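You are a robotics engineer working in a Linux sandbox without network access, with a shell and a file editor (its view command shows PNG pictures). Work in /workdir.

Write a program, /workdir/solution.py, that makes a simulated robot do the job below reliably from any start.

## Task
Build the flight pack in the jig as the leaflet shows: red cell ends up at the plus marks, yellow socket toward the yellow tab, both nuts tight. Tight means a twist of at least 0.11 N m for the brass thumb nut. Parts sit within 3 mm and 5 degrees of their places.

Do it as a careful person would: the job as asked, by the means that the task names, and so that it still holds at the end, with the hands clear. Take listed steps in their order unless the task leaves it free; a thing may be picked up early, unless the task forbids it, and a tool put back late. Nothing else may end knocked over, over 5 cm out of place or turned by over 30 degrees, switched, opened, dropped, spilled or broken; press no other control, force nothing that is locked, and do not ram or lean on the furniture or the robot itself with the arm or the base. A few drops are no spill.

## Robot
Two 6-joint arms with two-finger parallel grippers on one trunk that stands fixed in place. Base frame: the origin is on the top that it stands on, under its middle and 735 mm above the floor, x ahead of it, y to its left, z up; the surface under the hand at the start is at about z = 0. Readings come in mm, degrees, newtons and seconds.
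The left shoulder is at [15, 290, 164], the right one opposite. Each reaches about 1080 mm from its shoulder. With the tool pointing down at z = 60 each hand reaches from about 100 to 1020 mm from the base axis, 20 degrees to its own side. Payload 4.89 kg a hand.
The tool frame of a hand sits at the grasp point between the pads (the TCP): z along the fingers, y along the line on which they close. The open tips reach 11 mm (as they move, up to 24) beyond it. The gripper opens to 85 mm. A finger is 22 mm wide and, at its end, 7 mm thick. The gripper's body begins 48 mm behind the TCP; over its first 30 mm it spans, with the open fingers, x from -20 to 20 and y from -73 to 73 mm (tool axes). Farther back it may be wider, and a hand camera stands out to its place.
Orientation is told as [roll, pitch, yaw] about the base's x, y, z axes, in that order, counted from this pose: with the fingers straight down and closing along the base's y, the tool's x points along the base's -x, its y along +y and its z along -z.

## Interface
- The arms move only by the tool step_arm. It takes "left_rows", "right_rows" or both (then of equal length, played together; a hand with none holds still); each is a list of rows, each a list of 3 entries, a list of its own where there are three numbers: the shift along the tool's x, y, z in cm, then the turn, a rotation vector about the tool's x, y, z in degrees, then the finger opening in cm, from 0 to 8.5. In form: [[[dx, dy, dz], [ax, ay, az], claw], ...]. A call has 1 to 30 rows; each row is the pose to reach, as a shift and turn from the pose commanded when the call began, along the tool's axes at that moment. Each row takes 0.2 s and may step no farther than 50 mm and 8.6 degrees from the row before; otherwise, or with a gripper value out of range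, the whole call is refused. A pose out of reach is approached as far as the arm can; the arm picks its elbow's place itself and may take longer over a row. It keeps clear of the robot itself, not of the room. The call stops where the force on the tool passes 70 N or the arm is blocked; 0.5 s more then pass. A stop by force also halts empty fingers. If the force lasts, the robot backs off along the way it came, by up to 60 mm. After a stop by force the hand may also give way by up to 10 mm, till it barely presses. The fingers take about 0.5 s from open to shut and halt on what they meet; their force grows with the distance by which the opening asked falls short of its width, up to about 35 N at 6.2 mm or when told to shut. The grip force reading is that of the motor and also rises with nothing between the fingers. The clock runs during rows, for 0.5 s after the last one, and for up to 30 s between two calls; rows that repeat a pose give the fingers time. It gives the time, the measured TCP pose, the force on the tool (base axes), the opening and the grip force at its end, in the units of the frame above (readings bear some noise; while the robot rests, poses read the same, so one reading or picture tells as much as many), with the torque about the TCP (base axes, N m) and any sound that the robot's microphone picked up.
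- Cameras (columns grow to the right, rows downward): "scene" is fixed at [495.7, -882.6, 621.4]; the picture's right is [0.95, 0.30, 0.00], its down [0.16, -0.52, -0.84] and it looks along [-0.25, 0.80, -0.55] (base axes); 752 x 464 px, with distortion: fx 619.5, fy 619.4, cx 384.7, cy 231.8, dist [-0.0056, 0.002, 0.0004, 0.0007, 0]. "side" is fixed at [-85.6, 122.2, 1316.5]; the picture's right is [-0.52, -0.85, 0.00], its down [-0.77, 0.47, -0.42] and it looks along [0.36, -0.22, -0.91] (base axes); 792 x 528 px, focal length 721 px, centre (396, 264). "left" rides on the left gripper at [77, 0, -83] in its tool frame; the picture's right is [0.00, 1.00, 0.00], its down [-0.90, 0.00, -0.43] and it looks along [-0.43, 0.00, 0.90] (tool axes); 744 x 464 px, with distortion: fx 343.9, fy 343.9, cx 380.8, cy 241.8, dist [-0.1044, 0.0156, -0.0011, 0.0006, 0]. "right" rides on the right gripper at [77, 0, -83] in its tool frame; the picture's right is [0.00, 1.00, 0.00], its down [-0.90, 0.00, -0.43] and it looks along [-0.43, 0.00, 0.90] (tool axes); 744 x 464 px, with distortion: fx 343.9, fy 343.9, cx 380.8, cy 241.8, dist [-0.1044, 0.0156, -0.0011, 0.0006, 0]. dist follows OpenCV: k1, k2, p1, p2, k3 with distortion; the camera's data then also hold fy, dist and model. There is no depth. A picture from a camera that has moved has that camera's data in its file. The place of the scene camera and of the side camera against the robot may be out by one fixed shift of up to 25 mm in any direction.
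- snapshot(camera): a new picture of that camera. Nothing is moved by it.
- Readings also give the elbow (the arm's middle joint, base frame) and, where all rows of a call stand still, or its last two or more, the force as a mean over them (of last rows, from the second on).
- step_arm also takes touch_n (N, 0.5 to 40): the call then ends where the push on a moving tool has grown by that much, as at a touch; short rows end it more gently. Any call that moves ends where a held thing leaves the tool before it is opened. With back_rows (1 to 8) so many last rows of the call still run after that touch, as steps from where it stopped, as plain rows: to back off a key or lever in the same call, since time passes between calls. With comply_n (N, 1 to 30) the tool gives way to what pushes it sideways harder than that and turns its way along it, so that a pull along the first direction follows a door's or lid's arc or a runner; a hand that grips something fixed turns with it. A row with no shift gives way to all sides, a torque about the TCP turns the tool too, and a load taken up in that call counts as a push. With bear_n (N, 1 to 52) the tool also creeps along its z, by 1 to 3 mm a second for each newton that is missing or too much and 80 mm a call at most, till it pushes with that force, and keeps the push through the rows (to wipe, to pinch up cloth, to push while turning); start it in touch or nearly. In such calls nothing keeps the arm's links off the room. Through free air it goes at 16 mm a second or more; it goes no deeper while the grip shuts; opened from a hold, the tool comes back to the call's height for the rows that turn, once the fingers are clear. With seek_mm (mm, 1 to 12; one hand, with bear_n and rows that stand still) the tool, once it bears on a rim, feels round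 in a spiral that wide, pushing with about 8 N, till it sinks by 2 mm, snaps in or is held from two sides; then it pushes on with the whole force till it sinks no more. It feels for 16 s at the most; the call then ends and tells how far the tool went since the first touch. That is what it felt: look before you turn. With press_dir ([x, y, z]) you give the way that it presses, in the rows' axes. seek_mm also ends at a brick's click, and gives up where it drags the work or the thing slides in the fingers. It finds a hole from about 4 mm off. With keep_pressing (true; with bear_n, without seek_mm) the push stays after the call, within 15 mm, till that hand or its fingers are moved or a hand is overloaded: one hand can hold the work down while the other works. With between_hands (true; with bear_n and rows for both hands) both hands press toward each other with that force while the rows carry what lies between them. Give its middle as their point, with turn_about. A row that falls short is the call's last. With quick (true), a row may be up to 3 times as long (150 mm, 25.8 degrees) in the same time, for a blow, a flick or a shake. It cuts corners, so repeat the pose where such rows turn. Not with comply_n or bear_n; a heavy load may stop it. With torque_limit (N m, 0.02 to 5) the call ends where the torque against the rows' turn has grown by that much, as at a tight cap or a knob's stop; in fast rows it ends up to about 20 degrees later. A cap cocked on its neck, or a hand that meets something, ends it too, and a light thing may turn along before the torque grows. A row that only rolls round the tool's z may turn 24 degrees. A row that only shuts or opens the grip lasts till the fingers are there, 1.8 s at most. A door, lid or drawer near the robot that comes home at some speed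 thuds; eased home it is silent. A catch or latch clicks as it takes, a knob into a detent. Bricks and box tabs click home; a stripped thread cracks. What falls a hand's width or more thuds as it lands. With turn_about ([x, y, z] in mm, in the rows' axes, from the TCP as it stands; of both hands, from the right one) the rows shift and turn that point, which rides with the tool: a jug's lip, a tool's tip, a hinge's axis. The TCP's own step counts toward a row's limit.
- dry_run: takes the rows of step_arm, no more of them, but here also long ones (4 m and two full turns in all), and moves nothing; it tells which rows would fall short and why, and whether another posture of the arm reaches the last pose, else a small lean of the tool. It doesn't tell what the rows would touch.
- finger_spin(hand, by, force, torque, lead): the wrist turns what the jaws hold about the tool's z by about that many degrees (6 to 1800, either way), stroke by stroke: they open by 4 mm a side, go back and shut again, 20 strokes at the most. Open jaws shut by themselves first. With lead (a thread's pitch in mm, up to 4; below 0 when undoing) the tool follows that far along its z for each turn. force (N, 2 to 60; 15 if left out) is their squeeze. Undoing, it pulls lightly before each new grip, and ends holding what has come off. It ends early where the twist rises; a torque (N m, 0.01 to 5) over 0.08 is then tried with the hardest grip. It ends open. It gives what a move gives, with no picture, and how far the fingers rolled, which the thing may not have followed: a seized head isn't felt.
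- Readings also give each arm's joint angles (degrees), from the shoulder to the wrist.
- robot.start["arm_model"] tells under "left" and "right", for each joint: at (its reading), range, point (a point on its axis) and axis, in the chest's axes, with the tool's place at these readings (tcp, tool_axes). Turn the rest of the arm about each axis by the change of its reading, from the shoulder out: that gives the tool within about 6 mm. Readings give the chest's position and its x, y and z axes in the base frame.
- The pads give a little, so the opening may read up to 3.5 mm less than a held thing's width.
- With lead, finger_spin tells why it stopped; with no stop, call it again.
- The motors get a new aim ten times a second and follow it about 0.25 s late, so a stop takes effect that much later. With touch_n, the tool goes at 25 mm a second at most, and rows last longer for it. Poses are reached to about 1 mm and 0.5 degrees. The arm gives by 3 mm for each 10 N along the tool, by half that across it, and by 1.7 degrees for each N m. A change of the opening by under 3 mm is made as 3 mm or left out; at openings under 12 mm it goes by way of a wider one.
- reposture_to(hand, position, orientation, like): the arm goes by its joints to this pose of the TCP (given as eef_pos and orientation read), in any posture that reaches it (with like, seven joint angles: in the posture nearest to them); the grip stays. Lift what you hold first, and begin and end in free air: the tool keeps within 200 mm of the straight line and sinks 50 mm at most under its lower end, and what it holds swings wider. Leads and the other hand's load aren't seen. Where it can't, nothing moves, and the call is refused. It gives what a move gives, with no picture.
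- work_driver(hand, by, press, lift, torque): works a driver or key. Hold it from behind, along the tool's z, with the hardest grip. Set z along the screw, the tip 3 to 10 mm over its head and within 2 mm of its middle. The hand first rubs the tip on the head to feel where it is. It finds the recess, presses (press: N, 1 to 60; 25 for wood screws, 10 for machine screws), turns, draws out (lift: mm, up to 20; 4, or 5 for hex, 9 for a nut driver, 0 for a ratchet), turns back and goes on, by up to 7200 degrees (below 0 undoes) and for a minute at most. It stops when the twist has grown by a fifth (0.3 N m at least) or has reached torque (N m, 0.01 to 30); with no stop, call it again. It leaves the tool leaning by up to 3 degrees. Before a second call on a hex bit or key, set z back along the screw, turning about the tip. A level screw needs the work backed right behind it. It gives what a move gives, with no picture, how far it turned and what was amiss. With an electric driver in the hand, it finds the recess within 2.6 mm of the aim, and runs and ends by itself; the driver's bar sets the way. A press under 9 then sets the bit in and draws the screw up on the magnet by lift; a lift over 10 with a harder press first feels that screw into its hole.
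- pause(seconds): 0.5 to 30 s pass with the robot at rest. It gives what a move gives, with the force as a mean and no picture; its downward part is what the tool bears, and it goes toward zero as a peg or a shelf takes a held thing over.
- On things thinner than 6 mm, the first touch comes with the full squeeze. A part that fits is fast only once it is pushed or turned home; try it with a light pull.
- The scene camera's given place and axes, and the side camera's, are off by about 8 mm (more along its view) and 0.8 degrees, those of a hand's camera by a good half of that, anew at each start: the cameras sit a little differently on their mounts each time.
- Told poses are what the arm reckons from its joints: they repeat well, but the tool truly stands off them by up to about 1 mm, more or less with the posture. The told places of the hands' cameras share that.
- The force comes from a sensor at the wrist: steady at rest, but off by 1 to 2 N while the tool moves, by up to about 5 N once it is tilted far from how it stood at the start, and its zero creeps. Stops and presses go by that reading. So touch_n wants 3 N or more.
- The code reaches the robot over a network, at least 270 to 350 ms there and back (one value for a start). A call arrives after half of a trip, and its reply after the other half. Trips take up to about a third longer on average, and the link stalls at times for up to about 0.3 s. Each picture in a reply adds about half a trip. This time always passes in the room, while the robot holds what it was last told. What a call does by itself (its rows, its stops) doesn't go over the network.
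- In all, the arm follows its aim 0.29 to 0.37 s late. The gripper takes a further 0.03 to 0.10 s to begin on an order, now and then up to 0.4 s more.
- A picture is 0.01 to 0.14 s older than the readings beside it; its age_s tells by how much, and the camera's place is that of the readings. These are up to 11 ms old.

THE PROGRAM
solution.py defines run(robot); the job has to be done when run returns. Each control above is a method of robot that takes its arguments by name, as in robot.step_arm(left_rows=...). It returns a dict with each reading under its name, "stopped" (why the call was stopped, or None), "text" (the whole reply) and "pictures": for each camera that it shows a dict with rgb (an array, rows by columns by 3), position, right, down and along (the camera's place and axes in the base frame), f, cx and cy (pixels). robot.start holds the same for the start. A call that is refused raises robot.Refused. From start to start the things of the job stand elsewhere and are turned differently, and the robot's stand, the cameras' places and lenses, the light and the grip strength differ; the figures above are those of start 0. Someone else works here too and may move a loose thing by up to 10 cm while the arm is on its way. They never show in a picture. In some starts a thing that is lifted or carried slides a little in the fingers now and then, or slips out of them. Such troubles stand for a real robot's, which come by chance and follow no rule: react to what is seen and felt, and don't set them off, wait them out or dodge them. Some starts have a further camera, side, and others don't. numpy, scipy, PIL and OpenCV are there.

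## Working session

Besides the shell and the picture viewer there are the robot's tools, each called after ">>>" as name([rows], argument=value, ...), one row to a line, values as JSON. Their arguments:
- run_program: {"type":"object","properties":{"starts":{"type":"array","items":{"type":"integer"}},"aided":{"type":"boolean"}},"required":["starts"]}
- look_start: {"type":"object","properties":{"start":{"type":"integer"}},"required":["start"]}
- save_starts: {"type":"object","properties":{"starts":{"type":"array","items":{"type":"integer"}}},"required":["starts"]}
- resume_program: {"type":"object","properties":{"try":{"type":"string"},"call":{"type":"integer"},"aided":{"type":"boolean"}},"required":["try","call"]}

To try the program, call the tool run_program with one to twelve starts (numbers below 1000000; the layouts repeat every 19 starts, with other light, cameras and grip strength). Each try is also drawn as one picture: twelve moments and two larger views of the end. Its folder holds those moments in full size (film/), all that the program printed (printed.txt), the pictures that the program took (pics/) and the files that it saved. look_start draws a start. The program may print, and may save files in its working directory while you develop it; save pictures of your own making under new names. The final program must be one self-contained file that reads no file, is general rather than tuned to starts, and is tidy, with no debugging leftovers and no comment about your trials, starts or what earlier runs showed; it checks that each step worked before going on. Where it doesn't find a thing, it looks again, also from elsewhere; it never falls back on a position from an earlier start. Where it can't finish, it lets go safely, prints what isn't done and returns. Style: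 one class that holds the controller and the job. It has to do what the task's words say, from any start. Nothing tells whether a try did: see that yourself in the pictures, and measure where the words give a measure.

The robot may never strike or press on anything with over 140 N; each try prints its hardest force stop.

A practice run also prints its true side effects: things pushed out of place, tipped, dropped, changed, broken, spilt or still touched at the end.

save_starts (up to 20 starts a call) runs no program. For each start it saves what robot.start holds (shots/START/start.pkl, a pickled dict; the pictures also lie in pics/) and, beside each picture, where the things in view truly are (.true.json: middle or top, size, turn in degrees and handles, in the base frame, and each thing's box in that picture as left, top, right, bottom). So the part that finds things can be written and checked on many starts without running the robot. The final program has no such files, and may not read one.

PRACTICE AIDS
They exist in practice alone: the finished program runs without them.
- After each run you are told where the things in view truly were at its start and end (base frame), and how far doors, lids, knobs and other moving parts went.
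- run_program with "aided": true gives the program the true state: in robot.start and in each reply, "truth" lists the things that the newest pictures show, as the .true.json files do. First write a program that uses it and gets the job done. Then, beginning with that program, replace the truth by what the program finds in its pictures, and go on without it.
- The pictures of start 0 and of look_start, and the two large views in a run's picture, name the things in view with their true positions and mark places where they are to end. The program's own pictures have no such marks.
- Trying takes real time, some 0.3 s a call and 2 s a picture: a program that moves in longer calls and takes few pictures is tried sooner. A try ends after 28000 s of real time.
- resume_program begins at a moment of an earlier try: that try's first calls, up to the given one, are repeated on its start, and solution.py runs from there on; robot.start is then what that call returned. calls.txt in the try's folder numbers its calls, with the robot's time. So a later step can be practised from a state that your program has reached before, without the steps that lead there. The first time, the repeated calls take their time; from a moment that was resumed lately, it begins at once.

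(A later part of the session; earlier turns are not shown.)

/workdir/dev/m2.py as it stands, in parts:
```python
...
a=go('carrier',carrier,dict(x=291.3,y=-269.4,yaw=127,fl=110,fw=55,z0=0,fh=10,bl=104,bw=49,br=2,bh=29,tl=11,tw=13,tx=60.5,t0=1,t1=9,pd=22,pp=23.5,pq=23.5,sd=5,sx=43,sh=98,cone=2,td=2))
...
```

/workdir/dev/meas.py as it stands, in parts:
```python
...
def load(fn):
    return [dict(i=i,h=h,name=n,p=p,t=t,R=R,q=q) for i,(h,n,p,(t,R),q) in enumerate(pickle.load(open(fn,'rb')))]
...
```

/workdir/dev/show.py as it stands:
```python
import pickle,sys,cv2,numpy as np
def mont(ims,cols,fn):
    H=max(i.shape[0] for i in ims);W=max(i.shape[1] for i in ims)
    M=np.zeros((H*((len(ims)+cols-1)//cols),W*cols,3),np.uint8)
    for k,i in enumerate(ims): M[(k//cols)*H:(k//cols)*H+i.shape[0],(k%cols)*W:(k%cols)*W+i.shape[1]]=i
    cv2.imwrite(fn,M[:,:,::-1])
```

```bash
cd /workdir; cat v/layouts.txt; cat solution.py | head -150
```

```text
== 0 [550.9, 107.4, 287.9] [0.0, 0.0, -0.1] [581.5, -498.3, 313.6] [0.0, 0.0, -0.1] [0.1, -0.0, 164.0] [ 495.7 -882.6  621.4] [ -85.6  122.2 1316.5]
    black cell carrier     [288.0, -265.0, 49.0] [121.0, 55.0, 98.0] 127.0 0
    green contact board    [149.0, -167.0, 8.0] [100.0, 46.0, 16.0] 29.0 0
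    orange pack cover      [431.0, -348.0, 38.0] [110.0, 55.0, 75.0] -137.0 0
    green lithium cell     [151.0, 109.0, 35.0] [21.0, 21.0, 70.0] 49.0 0
    green lithium cell     [290.0, 135.0, 40.0] [21.0, 21.0, 70.0] -40.0 180
    green lithium cell     [344.0, 160.0, 40.0] [21.0, 21.0, 70.0] 89.0 0
    green lithium cell     [290.0, 83.0, 40.0] [21.0, 21.0, 70.0] 60.0 180
    green lithium cell     [419.0, 198.0, 35.0] [21.0, 21.0, 70.0] -68.0 0
    green lithium cell     [350.0, 83.0, 40.0] [21.0, 21.0, 70.0] 160.0 180
    brass thumb nut        [91.0, -58.0, 9.0] [18.0, 18.0, 18.0] -19.0 0
    brass thumb nut        [204.0, -83.0, 9.0] [18.0, 18.0, 18.0] 125.0 0
    leaflet                [623.0, -3.0, 133.0] [420.0, 193.0, 265.0] -82.0 0
    blue cell stand        [320.0, 135.0, 12.0] [150.0, 100.0, 23.0] -90.0 0
== 1 [545.6, 130.4, 250.3] [0.0, 0.0, 0.0] [520.1, -419.5, 339.2] [-0.1, 0.0, 0.0] [0.0, -0.1, 164.1] [ 389.2 -836.   622.9] [-105.   -83.9 1399.7]
    black cell carrier     [137.0, -144.0, 49.0] [121.0, 55.0, 98.0] -170.0 0
    green contact board    [455.0, -191.0, 8.0] [100.0, 46.0, 16.0] 135.0 0
    orange pack cover      [390.0, -352.0, 38.0] [110.0, 55.0, 75.0] 61.0 0
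    green lithium cell     [348.0, 289.0, 35.0] [21.0, 21.0, 70.0] 43.0 0
    green lithium cell     [255.0, 123.0, 40.0] [21.0, 21.0, 70.0] -42.0 180
    green lithium cell     [470.0, 106.0, 35.0] [21.0, 21.0, 70.0] -76.0 0
    green lithium cell     [253.0, 71.0, 40.0] [21.0, 21.0, 70.0] 58.0 180
    green lithium cell     [324.0, 231.0, 10.0] [21.0, 21.0, 70.0] 177.0 90
    green lithium cell     [313.0, 69.0, 40.0] [21.0, 21.0, 70.0] 158.0 180
    brass thumb nut        [261.0, -88.0, 9.0] [18.0, 18.0, 18.0] -151.0 0
    brass thumb nut        [189.0, -36.0, 9.0] [18.0, 18.0, 18.0] -123.0 0
    leaflet                [639.0, -102.0, 133.0] [420.0, 193.0, 265.0] -94.0 0
    blue cell stand        [285.0, 122.0, 12.0] [150.0, 100.0, 23.0] -92.0 0
== 2 [564.8, 376.0, 335.9] [-0.1, 0.0, -0.1] [577.6, -196.5, 314.1] [0.0, 0.0, -0.1] [0.1, 0.1, 164.0] [  28.7  -49.2 1016.4] [ 546.6 -227.2 1348.3]
    black cell carrier     [253.0, -118.0, 49.0] [121.0, 55.0, 98.0] 7.0 0
    green contact board    [227.0, -223.0, 8.0] [100.0, 46.0, 16.0] 70.0 0
    orange pack cover      [548.0, -292.0, 38.0] [110.0, 55.0, 75.0] 173.0 0
    green lithium cell     [221.0, 408.0, 35.0] [21.0, 21.0, 70.0] 132.0 0
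    green lithium cell     [217.0, 292.0, 40.0] [21.0, 21.0, 70.0] -50.0 180
    green lithium cell     [276.0, 281.0, 40.0] [21.0, 21.0, 70.0] 0.0 0
    green lithium cell     [207.0, 241.0, 40.0] [21.0, 21.0, 70.0] 50.0 180
    green lithium cell     [473.0, 413.0, 35.0] [21.0, 21.0, 70.0] -58.0 0
    green lithium cell     [267.0, 230.0, 40.0] [21.0, 21.0, 70.0] 150.0 180
    brass thumb nut        [276.0, 36.0, 9.0] [18.0, 18.0, 18.0] 171.0 0
    brass thumb nut        [320.0, -49.0, 9.0] [18.0, 18.0, 18.0] 70.0 0
    leaflet                [609.0, 157.0, 133.0] [420.0, 193.0, 265.0] -87.0 0
== 3 [639.5, 102.5, 250.0] [0.0, 0.0, 0.0] [621.5, -429.8, 329.9] [0.0, 0.0, 0.0] [0.1, 0.1, 164.0] [ 258.  -834.2  708.9] [ 96.2 -55.  998.6]
    black cell carrier     [227.0, -222.0, 49.0] [121.0, 55.0, 98.0] -61.0 0
    green contact board    [426.0, -455.0, 8.0] [100.0, 46.0, 16.0] -142.0 0
    orange pack cover      [358.0, -276.0, 38.0] [110.0, 55.0, 75.0] 22.0 0
    green lithium cell     [174.0, 155.0, 35.0] [21.0, 21.0, 70.0] 172.0 0
    green lithium cell     [304.0, 101.0, 40.0] [21.0, 21.0, 70.0] -62.0 180
    green lithium cell     [360.0, 79.0, 40.0] [21.0, 21.0, 70.0] -12.0 0
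    green lithium cell     [285.0, 53.0, 40.0] [21.0, 21.0, 70.0] 38.0 180
    green lithium cell     [544.0, 119.0, 35.0] [21.0, 21.0, 70.0] 135.0 0
    green lithium cell     [340.0, 31.0, 40.0] [21.0, 21.0, 70.0] 138.0 180
    brass thumb nut        [214.0, -25.0, 9.0] [18.0, 18.0, 18.0] 3.0 0
    brass thumb nut        [164.0, 15.0, 9.0] [18.0, 18.0, 18.0] -101.0 0
    leaflet                [628.0, -153.0, 133.0] [420.0, 193.0, 265.0] -92.0 0
    blue cell stand        [332.0, 90.0, 12.0] [150.0, 100.0, 23.0] -112.0 0
== 4 [575.0, 308.0, 317.8] [0.0, 0.0, 0.0] [587.2, -321.5, 270.4] [0.0, 0.0, -0.2] [-0.0, -0.1, 164.0] [ 239.6 -796.1  615. ] [  37.6   27.5 1082.1]
    black cell carrier     [108.0, -136.0, 49.0] [121.0, 55.0, 98.0] -88.0 0
    green contact board    [292.0, -225.0, 8.0] [100.0, 46.0, 16.0] 132.0 0
    orange pack cover      [469.0, -186.0, 38.0] [110.0, 55.0, 75.0] 135.0 0
    green lithium cell     [426.0, 334.0, 35.0] [21.0, 21.0, 70.0] 106.0 0
    green lithium cell     [270.0, 183.0, 40.0] [21.0, 21.0, 70.0] -25.0 180
    green lithium cell     [524.0, 139.0, 35.0] [21.0, 21.0, 70.0] -49.0 0
    green lithium cell     [284.0, 133.0, 40.0] [21.0, 21.0, 70.0] 75.0 180
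    green lithium cell     [403.0, 239.0, 35.0] [21.0, 21.0, 70.0] -155.0 0
    green lithium cell     [342.0, 148.0, 40.0] [21.0, 21.0, 70.0] 175.0 180
    brass thumb nut        [215.0, 38.0, 9.0] [18.0, 18.0, 18.0] 98.0 0
    brass thumb nut        [247.0, -107.0, 9.0] [18.0, 18.0, 18.0] -56.0 0
    leaflet                [675.0, -12.0, 133.0] [420.0, 193.0, 265.0] -88.0 0
    blue cell stand        [299.0, 191.0, 12.0] [150.0, 100.0, 23.0] -75.0 0
== 5 [494.7, 371.4, 310.6] [0.0, 0.0, 0.0] [558.4, -51.4, 247.3] [0.0, 0.0, -0.1] [0.2, 0.2, 164.1] [ 261.3 -658.8  667.1] [ 136.2   93.7 1087.8]
    black cell carrier     [123.0, -185.0, 49.0] [121.0, 55.0, 98.0] -167.0 0
    green contact board    [433.0, -153.0, 8.0] [100.0, 46.0, 16.0] -17.0 0
    orange pack cover      [282.0, -183.0, 38.0] [110.0, 55.0, 75.0] -89.0 0
    green lithium cell     [254.0, 445.0, 35.0] [21.0, 21.0, 70.0] -128.0 0
    green lithium cell     [233.0, 299.0, 40.0] [21.0, 21.0, 70.0] -38.0 180
    green lithium cell     [478.0, 361.0, 35.0] [21.0, 21.0, 70.0] 130.0 0
    green lithium cell     [235.0, 247.0, 40.0] [21.0, 21.0, 70.0] 62.0 180
    green lithium cell     [360.0, 359.0, 35.0] [21.0, 21.0, 70.0] -48.0 0
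    green lithium cell     [295.0, 249.0, 40.0] [21.0, 21.0, 70.0] 162.0 180
    brass thumb nut        [195.0, 107.0, 9.0] [18.0, 18.0, 18.0] -155.0 0
    brass thumb nut        [315.0, 61.0, 9.0] [18.0, 18.0, 18.0] -136.0 0
    leaflet                [650.0, 4.0, 133.0] [420.0, 193.0, 265.0] -79.0 0
    blue cell stand        [263.0, 300.0, 12.0] [150.0, 100.0, 23.0] -88.0 0
== 6 [652.5, 336.2, 268.6] [0.0, 0.0, -0.1] [610.6, -301.7, 271.4] [0.0, 0.0, -0.1] [-0.1, -0.2, 163.8] [-216.   297.8  936.5] [-151.4 -129.4 1395.6]
    black cell carrier     [105.0, -144.0, 49.0] [121.0, 55.0, 98.0] 103.0 0
    green contact board    [271.0, -176.0, 8.0] [100.0, 46.0, 16.0] 15.0 0
    orange pack cover      [376.0, -217.0, 38.0] [110.0, 55.0, 75.0] 91.0 0
    green lithium cell     [178.0, 165.0, 35.0] [21.0, 21.0, 70.0] 165.0 0
    green lithium cell     [306.0, 160.0, 40.0] [21.0, 21.0, 70.0] -39.0 180
    green lithium cell     [502.0, 142.0, 35.0] [21.0, 21.0, 70.0] 54.0 0
    green lithium cell     [308.0, 108.0, 40.0] [21.0, 21.0, 70.0] 61.0 180
    green lithium cell     [542.0, 239.0, 35.0] [21.0, 21.0, 70.0] -27.0 0
    green lithium cell     [368.0, 109.0, 40.0] [21.0, 21.0, 70.0] 161.0 180
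    brass thumb nut        [261.0, 57.0, 9.0] [18.0, 18.0, 18.0] 155.0 0
    brass thumb nut        [302.0, 6.0, 9.0] [18.0, 18.0, 18.0] -111.0 0
    leaflet                [660.0, -158.0, 133.0] [420.0, 193.0, 265.0] -75.0 0
    blue cell stand        [336.0, 161.0, 12.0] [150.0, 100.0, 23.0] -89.0 0
== 7 [508.5, 468.8, 261.9] [0.0, -0.1, 0.0] [559.1, -45.3, 263.7] [0.0, 0.0, -0.1] [-0.0, -0.1, 163.9] [ 167.4 -460.3  862.5] [ 113.6  176.6 1039.4]
    black cell carrier     [202.0, 81.0, 49.0] [121.0, 55.0, 98.0] 126.0 0
    green contact board    [371.0, -157.0, 8.0] [100.0, 46.0, 16.0] 155.0 0
    orange pack cover      [570.0, -241.0, 38.0] [110.0, 55.0, 75.0] -62.0 0
    green lithium cell     [278.0, 325.0, 40.0] [21.0, 21.0, 70.0] -126.0 0
    green lithium cell     [247.0, 282.0, 40.0] [21.0, 21.0, 70.0] -76.0 180
    green lithium cell     [434.0, 179.0, 35.0] [21.0, 21.0, 70.0] 72.0 0
    green lithium cell     [217.0, 240.0, 40.0] [21.0, 21.0, 70.0] 24.0 180
    green lithium cell     [493.0, 299.0, 35.0] [21.0, 21.0, 70.0] -59.0 0
    green lithium cell     [265.0, 205.0, 40.0] [21.0, 21.0, 70.0] 124.0 180
    brass thumb nut        [386.0, 180.0, 9.0] [18.0, 18.0, 18.0] 17.0 0
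    brass thumb nut        [313.0, 144.0, 9.0] [18.0, 18.0, 18.0] 53.0 0
    leaflet                [694.0, 132.0, 133.0] [420.0, 193.0, 265.0] -85.0 0
    blue cell stand        [271.0, 265.0, 12.0] [150.0, 100.0, 23.0] -126.0 0
== 8 [560.6, 34.1, 311.2] [0.0, -0.1, 0.0] [563.3, -523.8, 256.5] [0.0, 0.1, 0.1] [-0.0, 0.3, 163.9] [ 213.8 -897.2  644.2] [ 163.9 -164.5 1042.2]
    black cell carrier     [225.0, -266.0, 49.0] [121.0, 55.0, 98.0] -98.0 0
    green contact board    [439.0, -321.0, 8.0] [100.0, 46.0, 16.0] -115.0 0
    orange pack cover      [518.0, -476.0, 38.0] [110.0, 55.0, 75.0] 61.0 0
    green lithium cell     [443.0, 192.0, 35.0] [21.0, 21.0, 70.0] 155.0 0
    green lithium cell     [340.0, 85.0, 40.0] [21.0, 21.0, 70.0] -40.0 180
    green lithium cell     [506.0, -44.0, 35.0] [21.0, 21.0, 70.0] 26.0 0
    green lithium cell     [340.0, 33.0, 40.0] [21.0, 21.0, 70.0] 60.0 180
    green lithium cell     [481.0, 16.0, 35.0] [21.0, 21.0, 70.0] -167.0 0
    green lithium cell     [400.0, 33.0, 40.0] [21.0, 21.0, 70.0] 160.0 180
    brass thumb nut        [262.0, -136.0, 9.0] [18.0, 18.0, 18.0] 91.0 0
    brass thumb nut        [286.0, -97.0, 9.0] [18.0, 18.0, 18.0] -91.0 0
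    leaflet                [718.0, -89.0, 133.0] [420.0, 193.0, 265.0] -90.0 0
    blue cell stand        [370.0, 85.0, 12.0] [150.0, 100.0, 23.0] -90.0 0
== 9 [496.9, 259.5, 348.3] [0.0, 0.1, 0.0] [539.6, -153.3, 272.9] [0.0, 0.0, -0.1] [-0.1, 0.0, 164.1] [-71.6  -9.6 986.4] [ 188.2 -429.5 1315.1]
    black cell carrier     [211.0, -86.0, 49.0] [121.0, 55.0, 98.0] 125.0 0
    green contact board    [382.0, -198.0, 8.0] [100.0, 46.0, 16.0] 139.0 0
    orange pack cover      [434.0, -356.0, 38.0] [110.0, 55.0, 75.0] -33.0 0
    green lithium cell     [223.0, 271.0, 40.0] [21.0, 21.0, 70.0] 111.0 0
    green lithium cell     [164.0, 226.0, 40.0] [21.0, 21.0, 70.0] -77.0 180
    green lithium cell     [302.0, 221.0, 35.0] [21.0, 21.0, 70.0] -76.0 0
    green lithium cell     [133.0, 184.0, 40.0] [21.0, 21.0, 70.0] 23.0 180
    green lithium cell     [282.0, 345.0, 35.0] [21.0, 21.0, 70.0] -5.0 0
    green lithium cell     [181.0, 148.0, 40.0] [21.0, 21.0, 70.0] 123.0 180
    brass thumb nut        [146.0, 11.0, 9.0] [18.0, 18.0, 18.0] 113.0 0
    brass thumb nut        [216.0, 67.0, 9.0] [18.0, 18.0, 18.0] -166.0 0
    leaflet                [639.0, 6.0, 133.0] [420.0, 193.0, 265.0] -89.0 0
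== 10 [643.5, 161.9, 257.4] [0.0, 0.0, 0.0] [559.2, -309.3, 266.5] [0.0, 0.0, 0.0] [0.1, -0.1, 164.0] [ 135.3  -63.6 1007.8] [467.7 414.  845.4]
    black cell carrier     [207.0, -179.0, 49.0] [121.0, 55.0, 98.0] 23.0 0
    green contact board    [301.0, -341.0, 8.0] [100.0, 46.0, 16.0] -66.0 0
    orange pack cover      [473.0, -82.0, 38.0] [110.0, 55.0, 75.0] 85.0 0
    green lithium cell     [277.0, 156.0, 35.0] [21.0, 21.0, 70.0] -91.0 0
    green lithium cell     [329.0, 69.0, 40.0] [21.0, 21.0, 70.0] -36.0 180
    green lithium cell     [476.0, 118.0, 35.0] [21.0, 21.0, 70.0] -28.0 0
    green lithium cell     [333.0, 17.0, 40.0] [21.0, 21.0, 70.0] 64.0 180
    green lithium cell     [383.0, 234.0, 35.0] [21.0, 21.0, 70.0] -84.0 0
    green lithium cell     [392.0, 22.0, 40.0] [21.0, 21.0, 70.0] 164.0 180
    brass thumb nut        [315.0, -59.0, 9.0] [18.0, 18.0, 18.0] 86.0 0
    brass thumb nut        [218.0, -68.0, 9.0] [18.0, 18.0, 18.0] 74.0 0
    leaflet                [638.0, -223.0, 133.0] [420.0, 193.0, 265.0] -90.0 0
    blue cell stand        [358.0, 71.0, 12.0] [150.0, 100.0, 23.0] -86.0 0
== 11 [526.3, 194.2, 309.6] [0.0, 0.0, -0.1] [319.1, -221.6, 261.2] [0.0, 0.0, 0.0] [0.1, 0.0, 164.1] [ 128.6 -739.7  635.9] [ 158.9  -12.3 1034.9]
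    black cell carrier     [158.0, -301.0, 49.0] [121.0, 55.0, 98.0] 157.0 0
    green contact board    [494.0, -152.0, 8.0] [100.0, 46.0, 16.0] -46.0 0
    orange pack cover      [478.0, -306.0, 38.0] [110.0, 55.0, 75.0] -91.0 0
    green lithium cell     [344.0, 279.0, 10.0] [21.0, 21.0, 70.0] -2.0 90
    green lithium cell     [325.0, 166.0, 40.0] [21.0, 21.0, 70.0] -45.0 180
    green lithium cell     [487.0, 176.0, 35.0] [21.0, 21.0, 70.0] 63.0 0
    green lithium cell     [321.0, 114.0, 40.0] [21.0, 21.0, 70.0] 55.0 180
    green lithium cell     [380.0, 276.0, 10.0] [21.0, 21.0, 70.0] -1.0 90
    green lithium cell     [381.0, 109.0, 40.0] [21.0, 21.0, 70.0] 155.0 180
    brass thumb nut        [316.0, -76.0, 9.0] [18.0, 18.0, 18.0] -80.0 0
    brass thumb nut        [247.0, -15.0, 9.0] [18.0, 18.0, 18.0] -167.0 0
    blue cell stand        [355.0, 164.0, 12.0] [150.0, 100.0, 23.0] -95.0 0
    leaflet                [701.0, -30.0, 133.0] [420.0, 193.0, 265.0] -94.0 0
== 12 [623.8, 236.4, 298.5] [0.0, 0.0, -0.1] [518.6, -214.1, 261.5] [0.0, 0.0, 0.0] [0.3, -0.2, 164.2] [ -31.6 -714.8  629.6] [-16.1  56.1 984. ]
    black cell carrier     [209.0, -148.0, 49.0] [121.0, 55.0, 98.0] 139.0 0
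    green contact board    [391.0, -220.0, 8.0] [100.0, 46.0, 16.0] -32.0 0
    orange pack cover      [454.0, -376.0, 38.0] [110.0, 55.0, 75.0] 104.0 0
    green lithium cell     [438.0, 231.0, 10.0] [21.0, 21.0, 70.0] -104.0 90
    green lithium cell     [238.0, 211.0, 40.0] [21.0, 21.0, 70.0] -48.0 180
    green lithium cell     [362.0, 267.0, 10.0] [21.0, 21.0, 70.0] 96.0 90
    green lithium cell     [231.0, 159.0, 40.0] [21.0, 21.0, 70.0] 52.0 180
    green lithium cell     [469.0, 322.0, 35.0] [21.0, 21.0, 70.0] 158.0 0
    green lithium cell     [290.0, 151.0, 40.0] [21.0, 21.0, 70.0] 152.0 180
    brass thumb nut        [232.0, 4.0, 9.0] [18.0, 18.0, 18.0] 16.0 0
    brass thumb nut        [271.0, -11.0, 9.0] [18.0, 18.0, 18.0] -116.0 0
    leaflet                [615.0, -4.0, 133.0] [420.0, 193.0, 265.0] -102.0 0
== 13 [481.0, 289.1, 318.0] [0.0, 0.0, 0.0] [526.7, -192.8, 293.5] [0.0, 0.0, 0.0] [-0.0, -0.2, 164.0] [ 218.9 -654.8  687. ] [122.7 -45.4 977. ]
    black cell carrier     [428.0, -64.0, 49.0] [121.0, 55.0, 98.0] -113.0 0
    green contact board    [304.0, -280.0, 8.0] [100.0, 46.0, 16.0] 67.0 0
    orange pack cover      [452.0, -232.0, 38.0] [110.0, 55.0, 75.0] 173.0 0
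    green lithium cell     [224.0, 181.0, 35.0] [21.0, 21.0, 70.0] -84.0 0
    green lithium cell     [296.0, 231.0, 40.0] [21.0, 21.0, 70.0] -42.0 180
    green lithium cell     [457.0, 134.0, 35.0] [21.0, 21.0, 70.0] -117.0 0
    green lithium cell     [294.0, 179.0, 40.0] [21.0, 21.0, 70.0] 58.0 180
    green lithium cell     [242.0, 231.0, 35.0] [21.0, 21.0, 70.0] 30.0 0
    green lithium cell     [354.0, 177.0, 40.0] [21.0, 21.0, 70.0] 158.0 180
    brass thumb nut        [165.0, 81.0, 9.0] [18.0, 18.0, 18.0] -146.0 0
    brass thumb nut        [213.0, -103.0, 9.0] [18.0, 18.0, 18.0] 111.0 0
    leaflet                [609.0, 119.0, 133.0] [420.0, 193.0, 265.0] -91.0 0
    blue cell stand        [326.0, 230.0, 12.0] [150.0, 100.0, 23.0] -92.0 0
== 14 [552.3, 377.0, 264.8] [0.0, 0.0, 0.0] [548.8, -116.2, 267.6] [0.1, 0.0, 0.0] [0.0, -0.0, 164.2] [  43.  -574.7  600.5] [ 52.2 107.5 943. ]
    black cell carrier     [334.0, -136.0, 49.0] [121.0, 55.0, 98.0] 102.0 0
    green contact board    [477.0, 47.0, 8.0] [100.0, 46.0, 16.0] 114.0 0
    orange pack cover      [526.0, -237.0, 38.0] [110.0, 55.0, 75.0] -137.0 0
    green lithium cell     [233.0, 174.0, 35.0] [21.0, 21.0, 70.0] -164.0 0
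    green lithium cell     [355.0, 266.0, 40.0] [21.0, 21.0, 70.0] -33.0 180
    green lithium cell     [541.0, 217.0, 35.0] [21.0, 21.0, 70.0] 82.0 0
    green lithium cell     [362.0, 214.0, 40.0] [21.0, 21.0, 70.0] 67.0 180
    green lithium cell     [486.0, 397.0, 35.0] [21.0, 21.0, 70.0] -166.0 0
    green lithium cell     [422.0, 222.0, 40.0] [21.0, 21.0, 70.0] 167.0 180
    brass thumb nut        [242.0, -13.0, 9.0] [18.0, 18.0, 18.0] 70.0 0
    brass thumb nut        [276.0, 70.0, 9.0] [18.0, 18.0, 18.0] 86.0 0
    leaflet                [700.0, 85.0, 133.0] [420.0, 193.0, 265.0] -87.0 0
    blue cell stand        [385.0, 270.0, 12.0] [150.0, 100.0, 23.0] -83.0 0
== 15 [534.5, 337.0, 255.9] [0.0, 0.0, 0.1] [543.6, -140.2, 333.8] [0.0, 0.0, -0.1] [-0.0, -0.1, 164.0] [ 184.2 -656.4  578.2] [ 38.5  -7.5 988.6]
    black cell carrier     [152.0, -18.0, 49.0] [121.0, 55.0, 98.0] -13.0 0
    green contact board    [162.0, -230.0, 8.0] [100.0, 46.0, 16.0] -48.0 0
    orange pack cover      [430.0, -122.0, 38.0] [110.0, 55.0, 75.0] -152.0 0
    green lithium cell     [296.0, 425.0, 35.0] [21.0, 21.0, 70.0] -156.0 0
    green lithium cell     [289.0, 213.0, 40.0] [21.0, 21.0, 70.0] -26.0 180
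    green lithium cell     [453.0, 216.0, 35.0] [21.0, 21.0, 70.0] -117.0 0
    green lithium cell     [301.0, 162.0, 40.0] [21.0, 21.0, 70.0] 74.0 180
    green lithium cell     [307.0, 366.0, 35.0] [21.0, 21.0, 70.0] -68.0 0
    green lithium cell     [360.0, 177.0, 40.0] [21.0, 21.0, 70.0] 174.0 180
    brass thumb nut        [173.0, 50.0, 9.0] [18.0, 18.0, 18.0] 78.0 0
    brass thumb nut        [211.0, 72.0, 9.0] [18.0, 18.0, 18.0] 30.0 0
    leaflet                [681.0, 80.0, 133.0] [420.0, 193.0, 265.0] -83.0 0
    blue cell stand        [318.0, 220.0, 12.0] [150.0, 100.0, 23.0] -76.0 0
== 16 [564.8, 360.1, 286.6] [-0.1, 0.0, 0.0] [536.4, -164.3, 324.3] [0.1, -0.1, -0.1] [0.0, -0.1, 164.0] [ 194.9 -953.4  778.6] [ 134.4   69.6 1013.3]
    black cell carrier     [258.0, -175.0, 49.0] [121.0, 55.0, 98.0] -127.0 0
    green contact board    [442.0, -36.0, 8.0] [100.0, 46.0, 16.0] 174.0 0
    orange pack cover      [448.0, -185.0, 38.0] [110.0, 55.0, 75.0] 135.0 0
    green lithium cell     [244.0, 380.0, 35.0] [21.0, 21.0, 70.0] -14.0 0
    green lithium cell     [195.0, 198.0, 40.0] [21.0, 21.0, 70.0] -11.0 180
    green lithium cell     [304.0, 352.0, 35.0] [21.0, 21.0, 70.0] 41.0 0
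    green lithium cell     [220.0, 153.0, 40.0] [21.0, 21.0, 70.0] 89.0 180
    green lithium cell     [223.0, 273.0, 40.0] [21.0, 21.0, 70.0] 139.0 0
    green lithium cell     [273.0, 182.0, 40.0] [21.0, 21.0, 70.0] -171.0 180
    brass thumb nut        [230.0, 47.0, 9.0] [18.0, 18.0, 18.0] -17.0 0
    brass thumb nut        [151.0, -77.0, 9.0] [18.0, 18.0, 18.0] 37.0 0
    leaflet                [633.0, -8.0, 133.0] [420.0, 193.0, 265.0] -89.0 0
== 17 [553.7, 90.2, 293.4] [0.0, 0.0, 0.0] [529.8, -290.8, 253.7] [0.0, 0.0, 0.0] [-0.2, 0.1, 164.1] [  622.6 -1017.8   756.1] [  68.3 -150.8  951.5]
    black cell carrier     [256.0, -215.0, 49.0] [121.0, 55.0, 98.0] -25.0 0
    green contact board    [472.0, -341.0, 8.0] [100.0, 46.0, 16.0] 122.0 0
    orange pack cover      [486.0, -173.0, 38.0] [110.0, 55.0, 75.0] -81.0 0
    green lithium cell     [173.0, 208.0, 11.0] [21.0, 21.0, 70.0] 34.0 90
    green lithium cell     [240.0, 105.0, 40.0] [21.0, 21.0, 70.0] -19.0 180
    green lithium cell     [296.0, 126.0, 40.0] [21.0, 21.0, 70.0] 31.0 0
    green lithium cell     [258.0, 56.0, 40.0] [21.0, 21.0, 70.0] 81.0 180
    green lithium cell     [412.0, 37.0, 35.0] [21.0, 21.0, 70.0] 109.0 0
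    green lithium cell     [314.0, 77.0, 40.0] [21.0, 21.0, 70.0] -179.0 180
    brass thumb nut        [189.0, -100.0, 9.0] [18.0, 18.0, 18.0] 111.0 0
    brass thumb nut        [359.0, -207.0, 9.0] [18.0, 18.0, 18.0] 171.0 0
    leaflet                [659.0, -18.0, 133.0] [420.0, 193.0, 265.0] -84.0 0
    blue cell stand        [268.0, 115.0, 12.0] [150.0, 100.0, 23.0] -69.0 0
== 18 [666.0, 394.8, 311.9] [0.0, 0.0, 0.0] [530.5, -183.9, 269.8] [0.0, 0.0, 0.0] [-0.0, -0.3, 164.0] [ 180.5 -690.9  662. ] [  47.  -315.2 1330.5]
    black cell carrier     [525.0, -285.0, 49.0] [121.0, 55.0, 98.0] 3.0 0
    green contact board    [264.0, -109.0, 8.0] [100.0, 46.0, 16.0] 128.0 0
    orange pack cover      [499.0, 16.0, 38.0] [110.0, 55.0, 75.0] -3.0 0
    green lithium cell     [261.0, 289.0, 35.0] [21.0, 21.0, 70.0] -106.0 0
    green lithium cell     [333.0, 245.0, 40.0] [21.0, 21.0, 70.0] -44.0 180
    green lithium cell     [534.0, 247.0, 35.0] [21.0, 21.0, 70.0] 121.0 0
    green lithium cell     [329.0, 193.0, 40.0] [21.0, 21.0, 70.0] 56.0 180
    green lithium cell     [364.0, 364.0, 35.0] [21.0, 21.0, 70.0] 130.0 0
    green lithium cell     [389.0, 188.0, 40.0] [21.0, 21.0, 70.0] 156.0 180
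    brass thumb nut        [187.0, 138.0, 9.0] [18.0, 18.0, 18.0] -94.0 0
    brass thumb nut        [291.0, -12.0, 9.0] [18.0, 18.0, 18.0] 2.0 0
    leaflet                [715.0, 49.0, 133.0] [420.0, 193.0, 265.0] -90.0 0
import numpy as np, cv2, pickle, time
from scipy.spatial.transform import Rotation as Rot
R0=np.diag([-1.,1.,-1.])
def rz(d): return Rot.from_euler('z',d,degrees=True).as_matrix()
def ry(d): return Rot.from_euler('y',d,degrees=True).as_matrix()
def rx(d): return Rot.from_euler('x',d,degrees=True).as_matrix()
class B:
    def __init__(s,robot):
        s.r=robot; s.last=robot.start; s.claw={h:min(8.5,robot.start[h+'_opening']/10) for h in('left','right')}; s.n=0
    def pose(s,h):
        return np.array(s.last[h+'_eef_pos'],float), Rot.from_euler('xyz',s.last[h+'_orientation'],degrees=True).as_matrix()@R0
    def step(s,**k):
        s.last=s.r.step_arm(**k); 
        if s.last['stopped']: print('STOP',s.last['stopped'])
        return s.last
    def move(s,h,p,R=None,claw=None,v=40,w=8,**k):
        if claw is not None: s.claw[h]=claw
        for it in range(4):
            p0,Ra=s.pose(h)
            if R is None: R=Ra
            d=Ra.T@(np.array(p,float)-p0); rv=Rot.from_matrix(Ra.T@R).as_rotvec(degrees=True)
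            n=max(1,int(np.ceil(max(np.linalg.norm(d)/v,np.linalg.norm(rv)/w))))
            rows=[[list(d*i/n/10),list(rv*i/n),s.claw[h]] for i in range(1,n+1)]
            s.step(**{h+'_rows':rows[:30]},**k)
            if n<=30 or s.last['stopped']: break
        return s.last
    def grip(s,h,c):
        s.claw[h]=c
        return s.step(**{h+'_rows':[[[0,0,0],[0,0,0],c]]})
    def snap(s,h,name=None):
        r=s.r.snapshot(camera=h); p=r['pictures'][h]
        if name: pickle.dump((p,r.get('truth')),open(name+'.pkl','wb'))
        return p
    def camat(s,h,target,dist,R):
        al=R@np.array([-0.43,0,0.903]); c=np.array(target)-al*dist
        return s.move(h,c-R@np.array([77,0,-83.]),R)
def run(robot):
    b=B(robot); log=[]
    for h,s in (('left',1),('right',-1)):
        p,R=b.pose(h); b.move(h,[p[0],p[1],350],R0); b.move(h,[340,s*560,350],R0)
    for h,s in (('left',1),('right',-1)):
        for x,y,lean in ((330,380,20),(290,130,20),(470,80,20),(480,340,20)):
            b.move(h,[x,s*y,330],ry(lean)@R0); b.last=robot.pause(seconds=.5)
            log.append((h,'survey',b.snap(h),b.pose(h),b.last[h+'_joint angles']))
        b.move(h,[340,s*560,350],R0)
    pickle.dump(log,open('views.pkl','wb'))
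    pickle.dump(robot.start['truth'],open('truth.pkl','wb'))
```

View /workdir/start0/pics/000_scene.png

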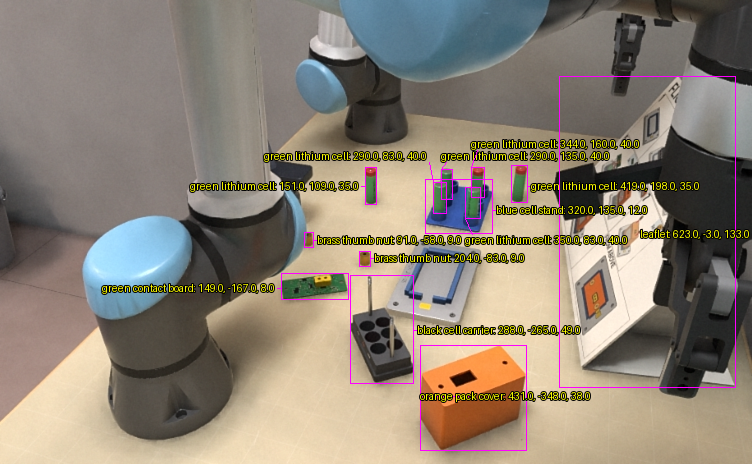

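```bash
cd /workdir; cat dev/m2.py | head -80; ls runs/007_start1; python3 -c "
import sys; sys.path.insert(0,'dev')
from meas import *; from show import mont
ims=[]
for s in (1,14):
    vs=load(f'runs/007_start{s}/views.pkl')
    ims+=[cv2.resize(v['p']['rgb'],None,fx=.62,fy=.62,interpolation=cv2.INTER_AREA) for v in vs]
mont(ims,4,'v/a.png')
"
```

```text
import sys;sys.path.insert(0,'dev')
from meas import *
from show import mont
L=load('runs/003_start0/views.pkl')
cal={'rx': 1.4, 'ry': -4.98, 'rz': -9.06, 'ra': 0.41, 'rb': -0.08, 'rc': -0.08, 'lx': 1.49, 'ly': 1.73, 'lz': -6.27, 'la': -0.2, 'lb': -0.37, 'lc': -0.45}
def go(name,model,x,ids=None,draw=(2.5,520,400),fixed=(),pri={}):
    V=[v for v in L if v['name']==name] if ids is None else [L[i] for i in ids]
    ex={f'v{k}_{v["i"]}':0. for v in V for k in 'xyzabc'}
    y,_=fit(V,model,{**cal,**x},['x','y','yaw'],cam_tcp,ranges=(6,4,3))
    z,ims=fit(V,model,{**y,**ex},[k for k in x if k not in fixed]+list(ex),cam_tcp,prior={**{k:3 for k in x},**dict(vx=.3,vy=.3,vz=.1,va=.03,vb=.03,vc=.03),**pri},ranges=(5,4,4,3,3,2,2,1.5,1.5),draw=draw)
    print(name,{k:round(float(z[k]),2) for k in x}); return ims
def carrier(x):
    P=[(prism(rounded(x['fl'],x['fw'],3),x['z0'],x['fh']),'s'),(prism(rounded(x['bl'],x['bw'],x['br']),x['fh'],x['bh']),'s'),(prism(rounded(x['tl'],x['tw'],1,c=(x['tx'],0)),x['t0'],x['t1']),'s')]
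    for i in(-1,0,1):
        for j in(-.5,.5): P.append((flat(circle(x['pd'],(i*x['pp'],j*x['pq'])),x['bh']),'flat'))
    for s in(1,-1): P.append((np.r_[prism(circle(x['sd'],(s*x['sx'],0),12),x['bh'],x['sh']-x['cone']),flat(circle(x['td'],(s*x['sx'],0),12),x['sh'])],'s'))
    return place(x,P)
a=go('carrier',carrier,dict(x=291.3,y=-269.4,yaw=127,fl=110,fw=55,z0=0,fh=10,bl=104,bw=49,br=2,bh=29,tl=11,tw=13,tx=60.5,t0=1,t1=9,pd=22,pp=23.5,pq=23.5,sd=5,sx=43,sh=98,cone=2,td=2))
def floors(x):
    P=[]
    for i in(-1,0,1):
        for j in(-.5,.5): P.append((flat(circle(x['d'],(i*x['pp'],j*x['pp']),16),x['h']),'flat'))
    return place(x,P)
go('carrier',floors,dict(x=291.3,y=-269.4,yaw=127,d=6,pp=23.5,h=8),ids=[10,13,11])
def cover(x):
    P=[(prism(rounded(x['l'],x['w'],x['r']),x['z0'],x['h']),'s'),(flat(rounded(x['l'],x['w'],x['r']),x['h']),'flat'),(flat(rounded(x['wl'],x['ww'],.05,2,(x['wx'],0)),x['h']),'flat')]
    for s in(1,-1): P.append((flat(circle(x['hd'],(s*x['hx'],0),16),x['h']),'flat'))
    return place(x,P)
b=go('cover',cover,dict(x=431,y=-348,yaw=-137,l=110,w=55,r=3,z0=0,h=75,wl=29,ww=17,wx=14,hd=6.5,hx=43))
def board(x):
    P=[(prism(rounded(x['l'],x['w'],x['r']),x['z0'],x['h']),'s'),(prism(rounded(x['wl'],x['ww'],1.5,3,(x['wx'],0)),x['h'],x['wh']),'s')]
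    for s in(1,-1): P.append((flat(circle(x['hd'],(s*x['hx'],0),16),x['h']),'flat')); P.append((flat(circle(x['cd'],(x['wx']+s*x['cx'],0),16),x['wh']),'flat'))
    return place(x,P)
c=go('board',board,dict(x=149,y=-167,yaw=29,l=100,w=46,r=3,z0=0,h=2,wl=26,ww=14,wx=14,wh=16,hd=6,hx=43,cd=3.5,cx=5),fixed=['z0'])
def nut(x): return place(x,[(prism(circle(x['d']),x['z0'],x['h']),'s'),(flat(circle(x['d']),x['h']),'flat'),(flat(circle(x['hd']),x['h']),'flat')])
d=go('nut',nut,dict(x=204,y=-83,yaw=0,d=18,z0=0,h=18,hd=5.5),draw=(4,520,400))
def cell(x): return place(x,[(prism(circle(x['d']),x['z0'],x['h']),'s'),(prism(circle(x['d2']),x['r0'],x['h']),'s'),(flat(circle(x['hd']),x['h2']),'flat')])
e=go('cell',cell,dict(x=151,y=109,yaw=0,d=21,d2=21,z0=0,h=70,r0=60,hd=8,h2=70),ids=[39,40,41,43,42])
def stand(x):
    P=[(prism(rounded(x['l'],x['w'],5),0,x['h']),'s')]
    for i in(-1,0,1):
        for j in(-.5,.5):
            P.append((prism(circle(x['od'],(i*x['pp'],j*x['pq'])),x['h'],x['rh']),'s')); P.append((flat(circle(x['id'],(i*x['pp'],j*x['pq'])),x['rh']),'flat'))
    return place(x,P)
f=go('stand',stand,dict(x=320,y=135,yaw=-90,l=150,w=100,h=5,od=30,id=23,rh=23,pp=52,pq=60),draw=(1.7,520,400))
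mont([a[1],a[5],a[6],b[1],c[0],c[3],d[1],e[0],f[0]],3,'v/a.png')
calls.txt
film
film.png
pics
printed.txt
solution.py
truth.pkl
views.pkl
```

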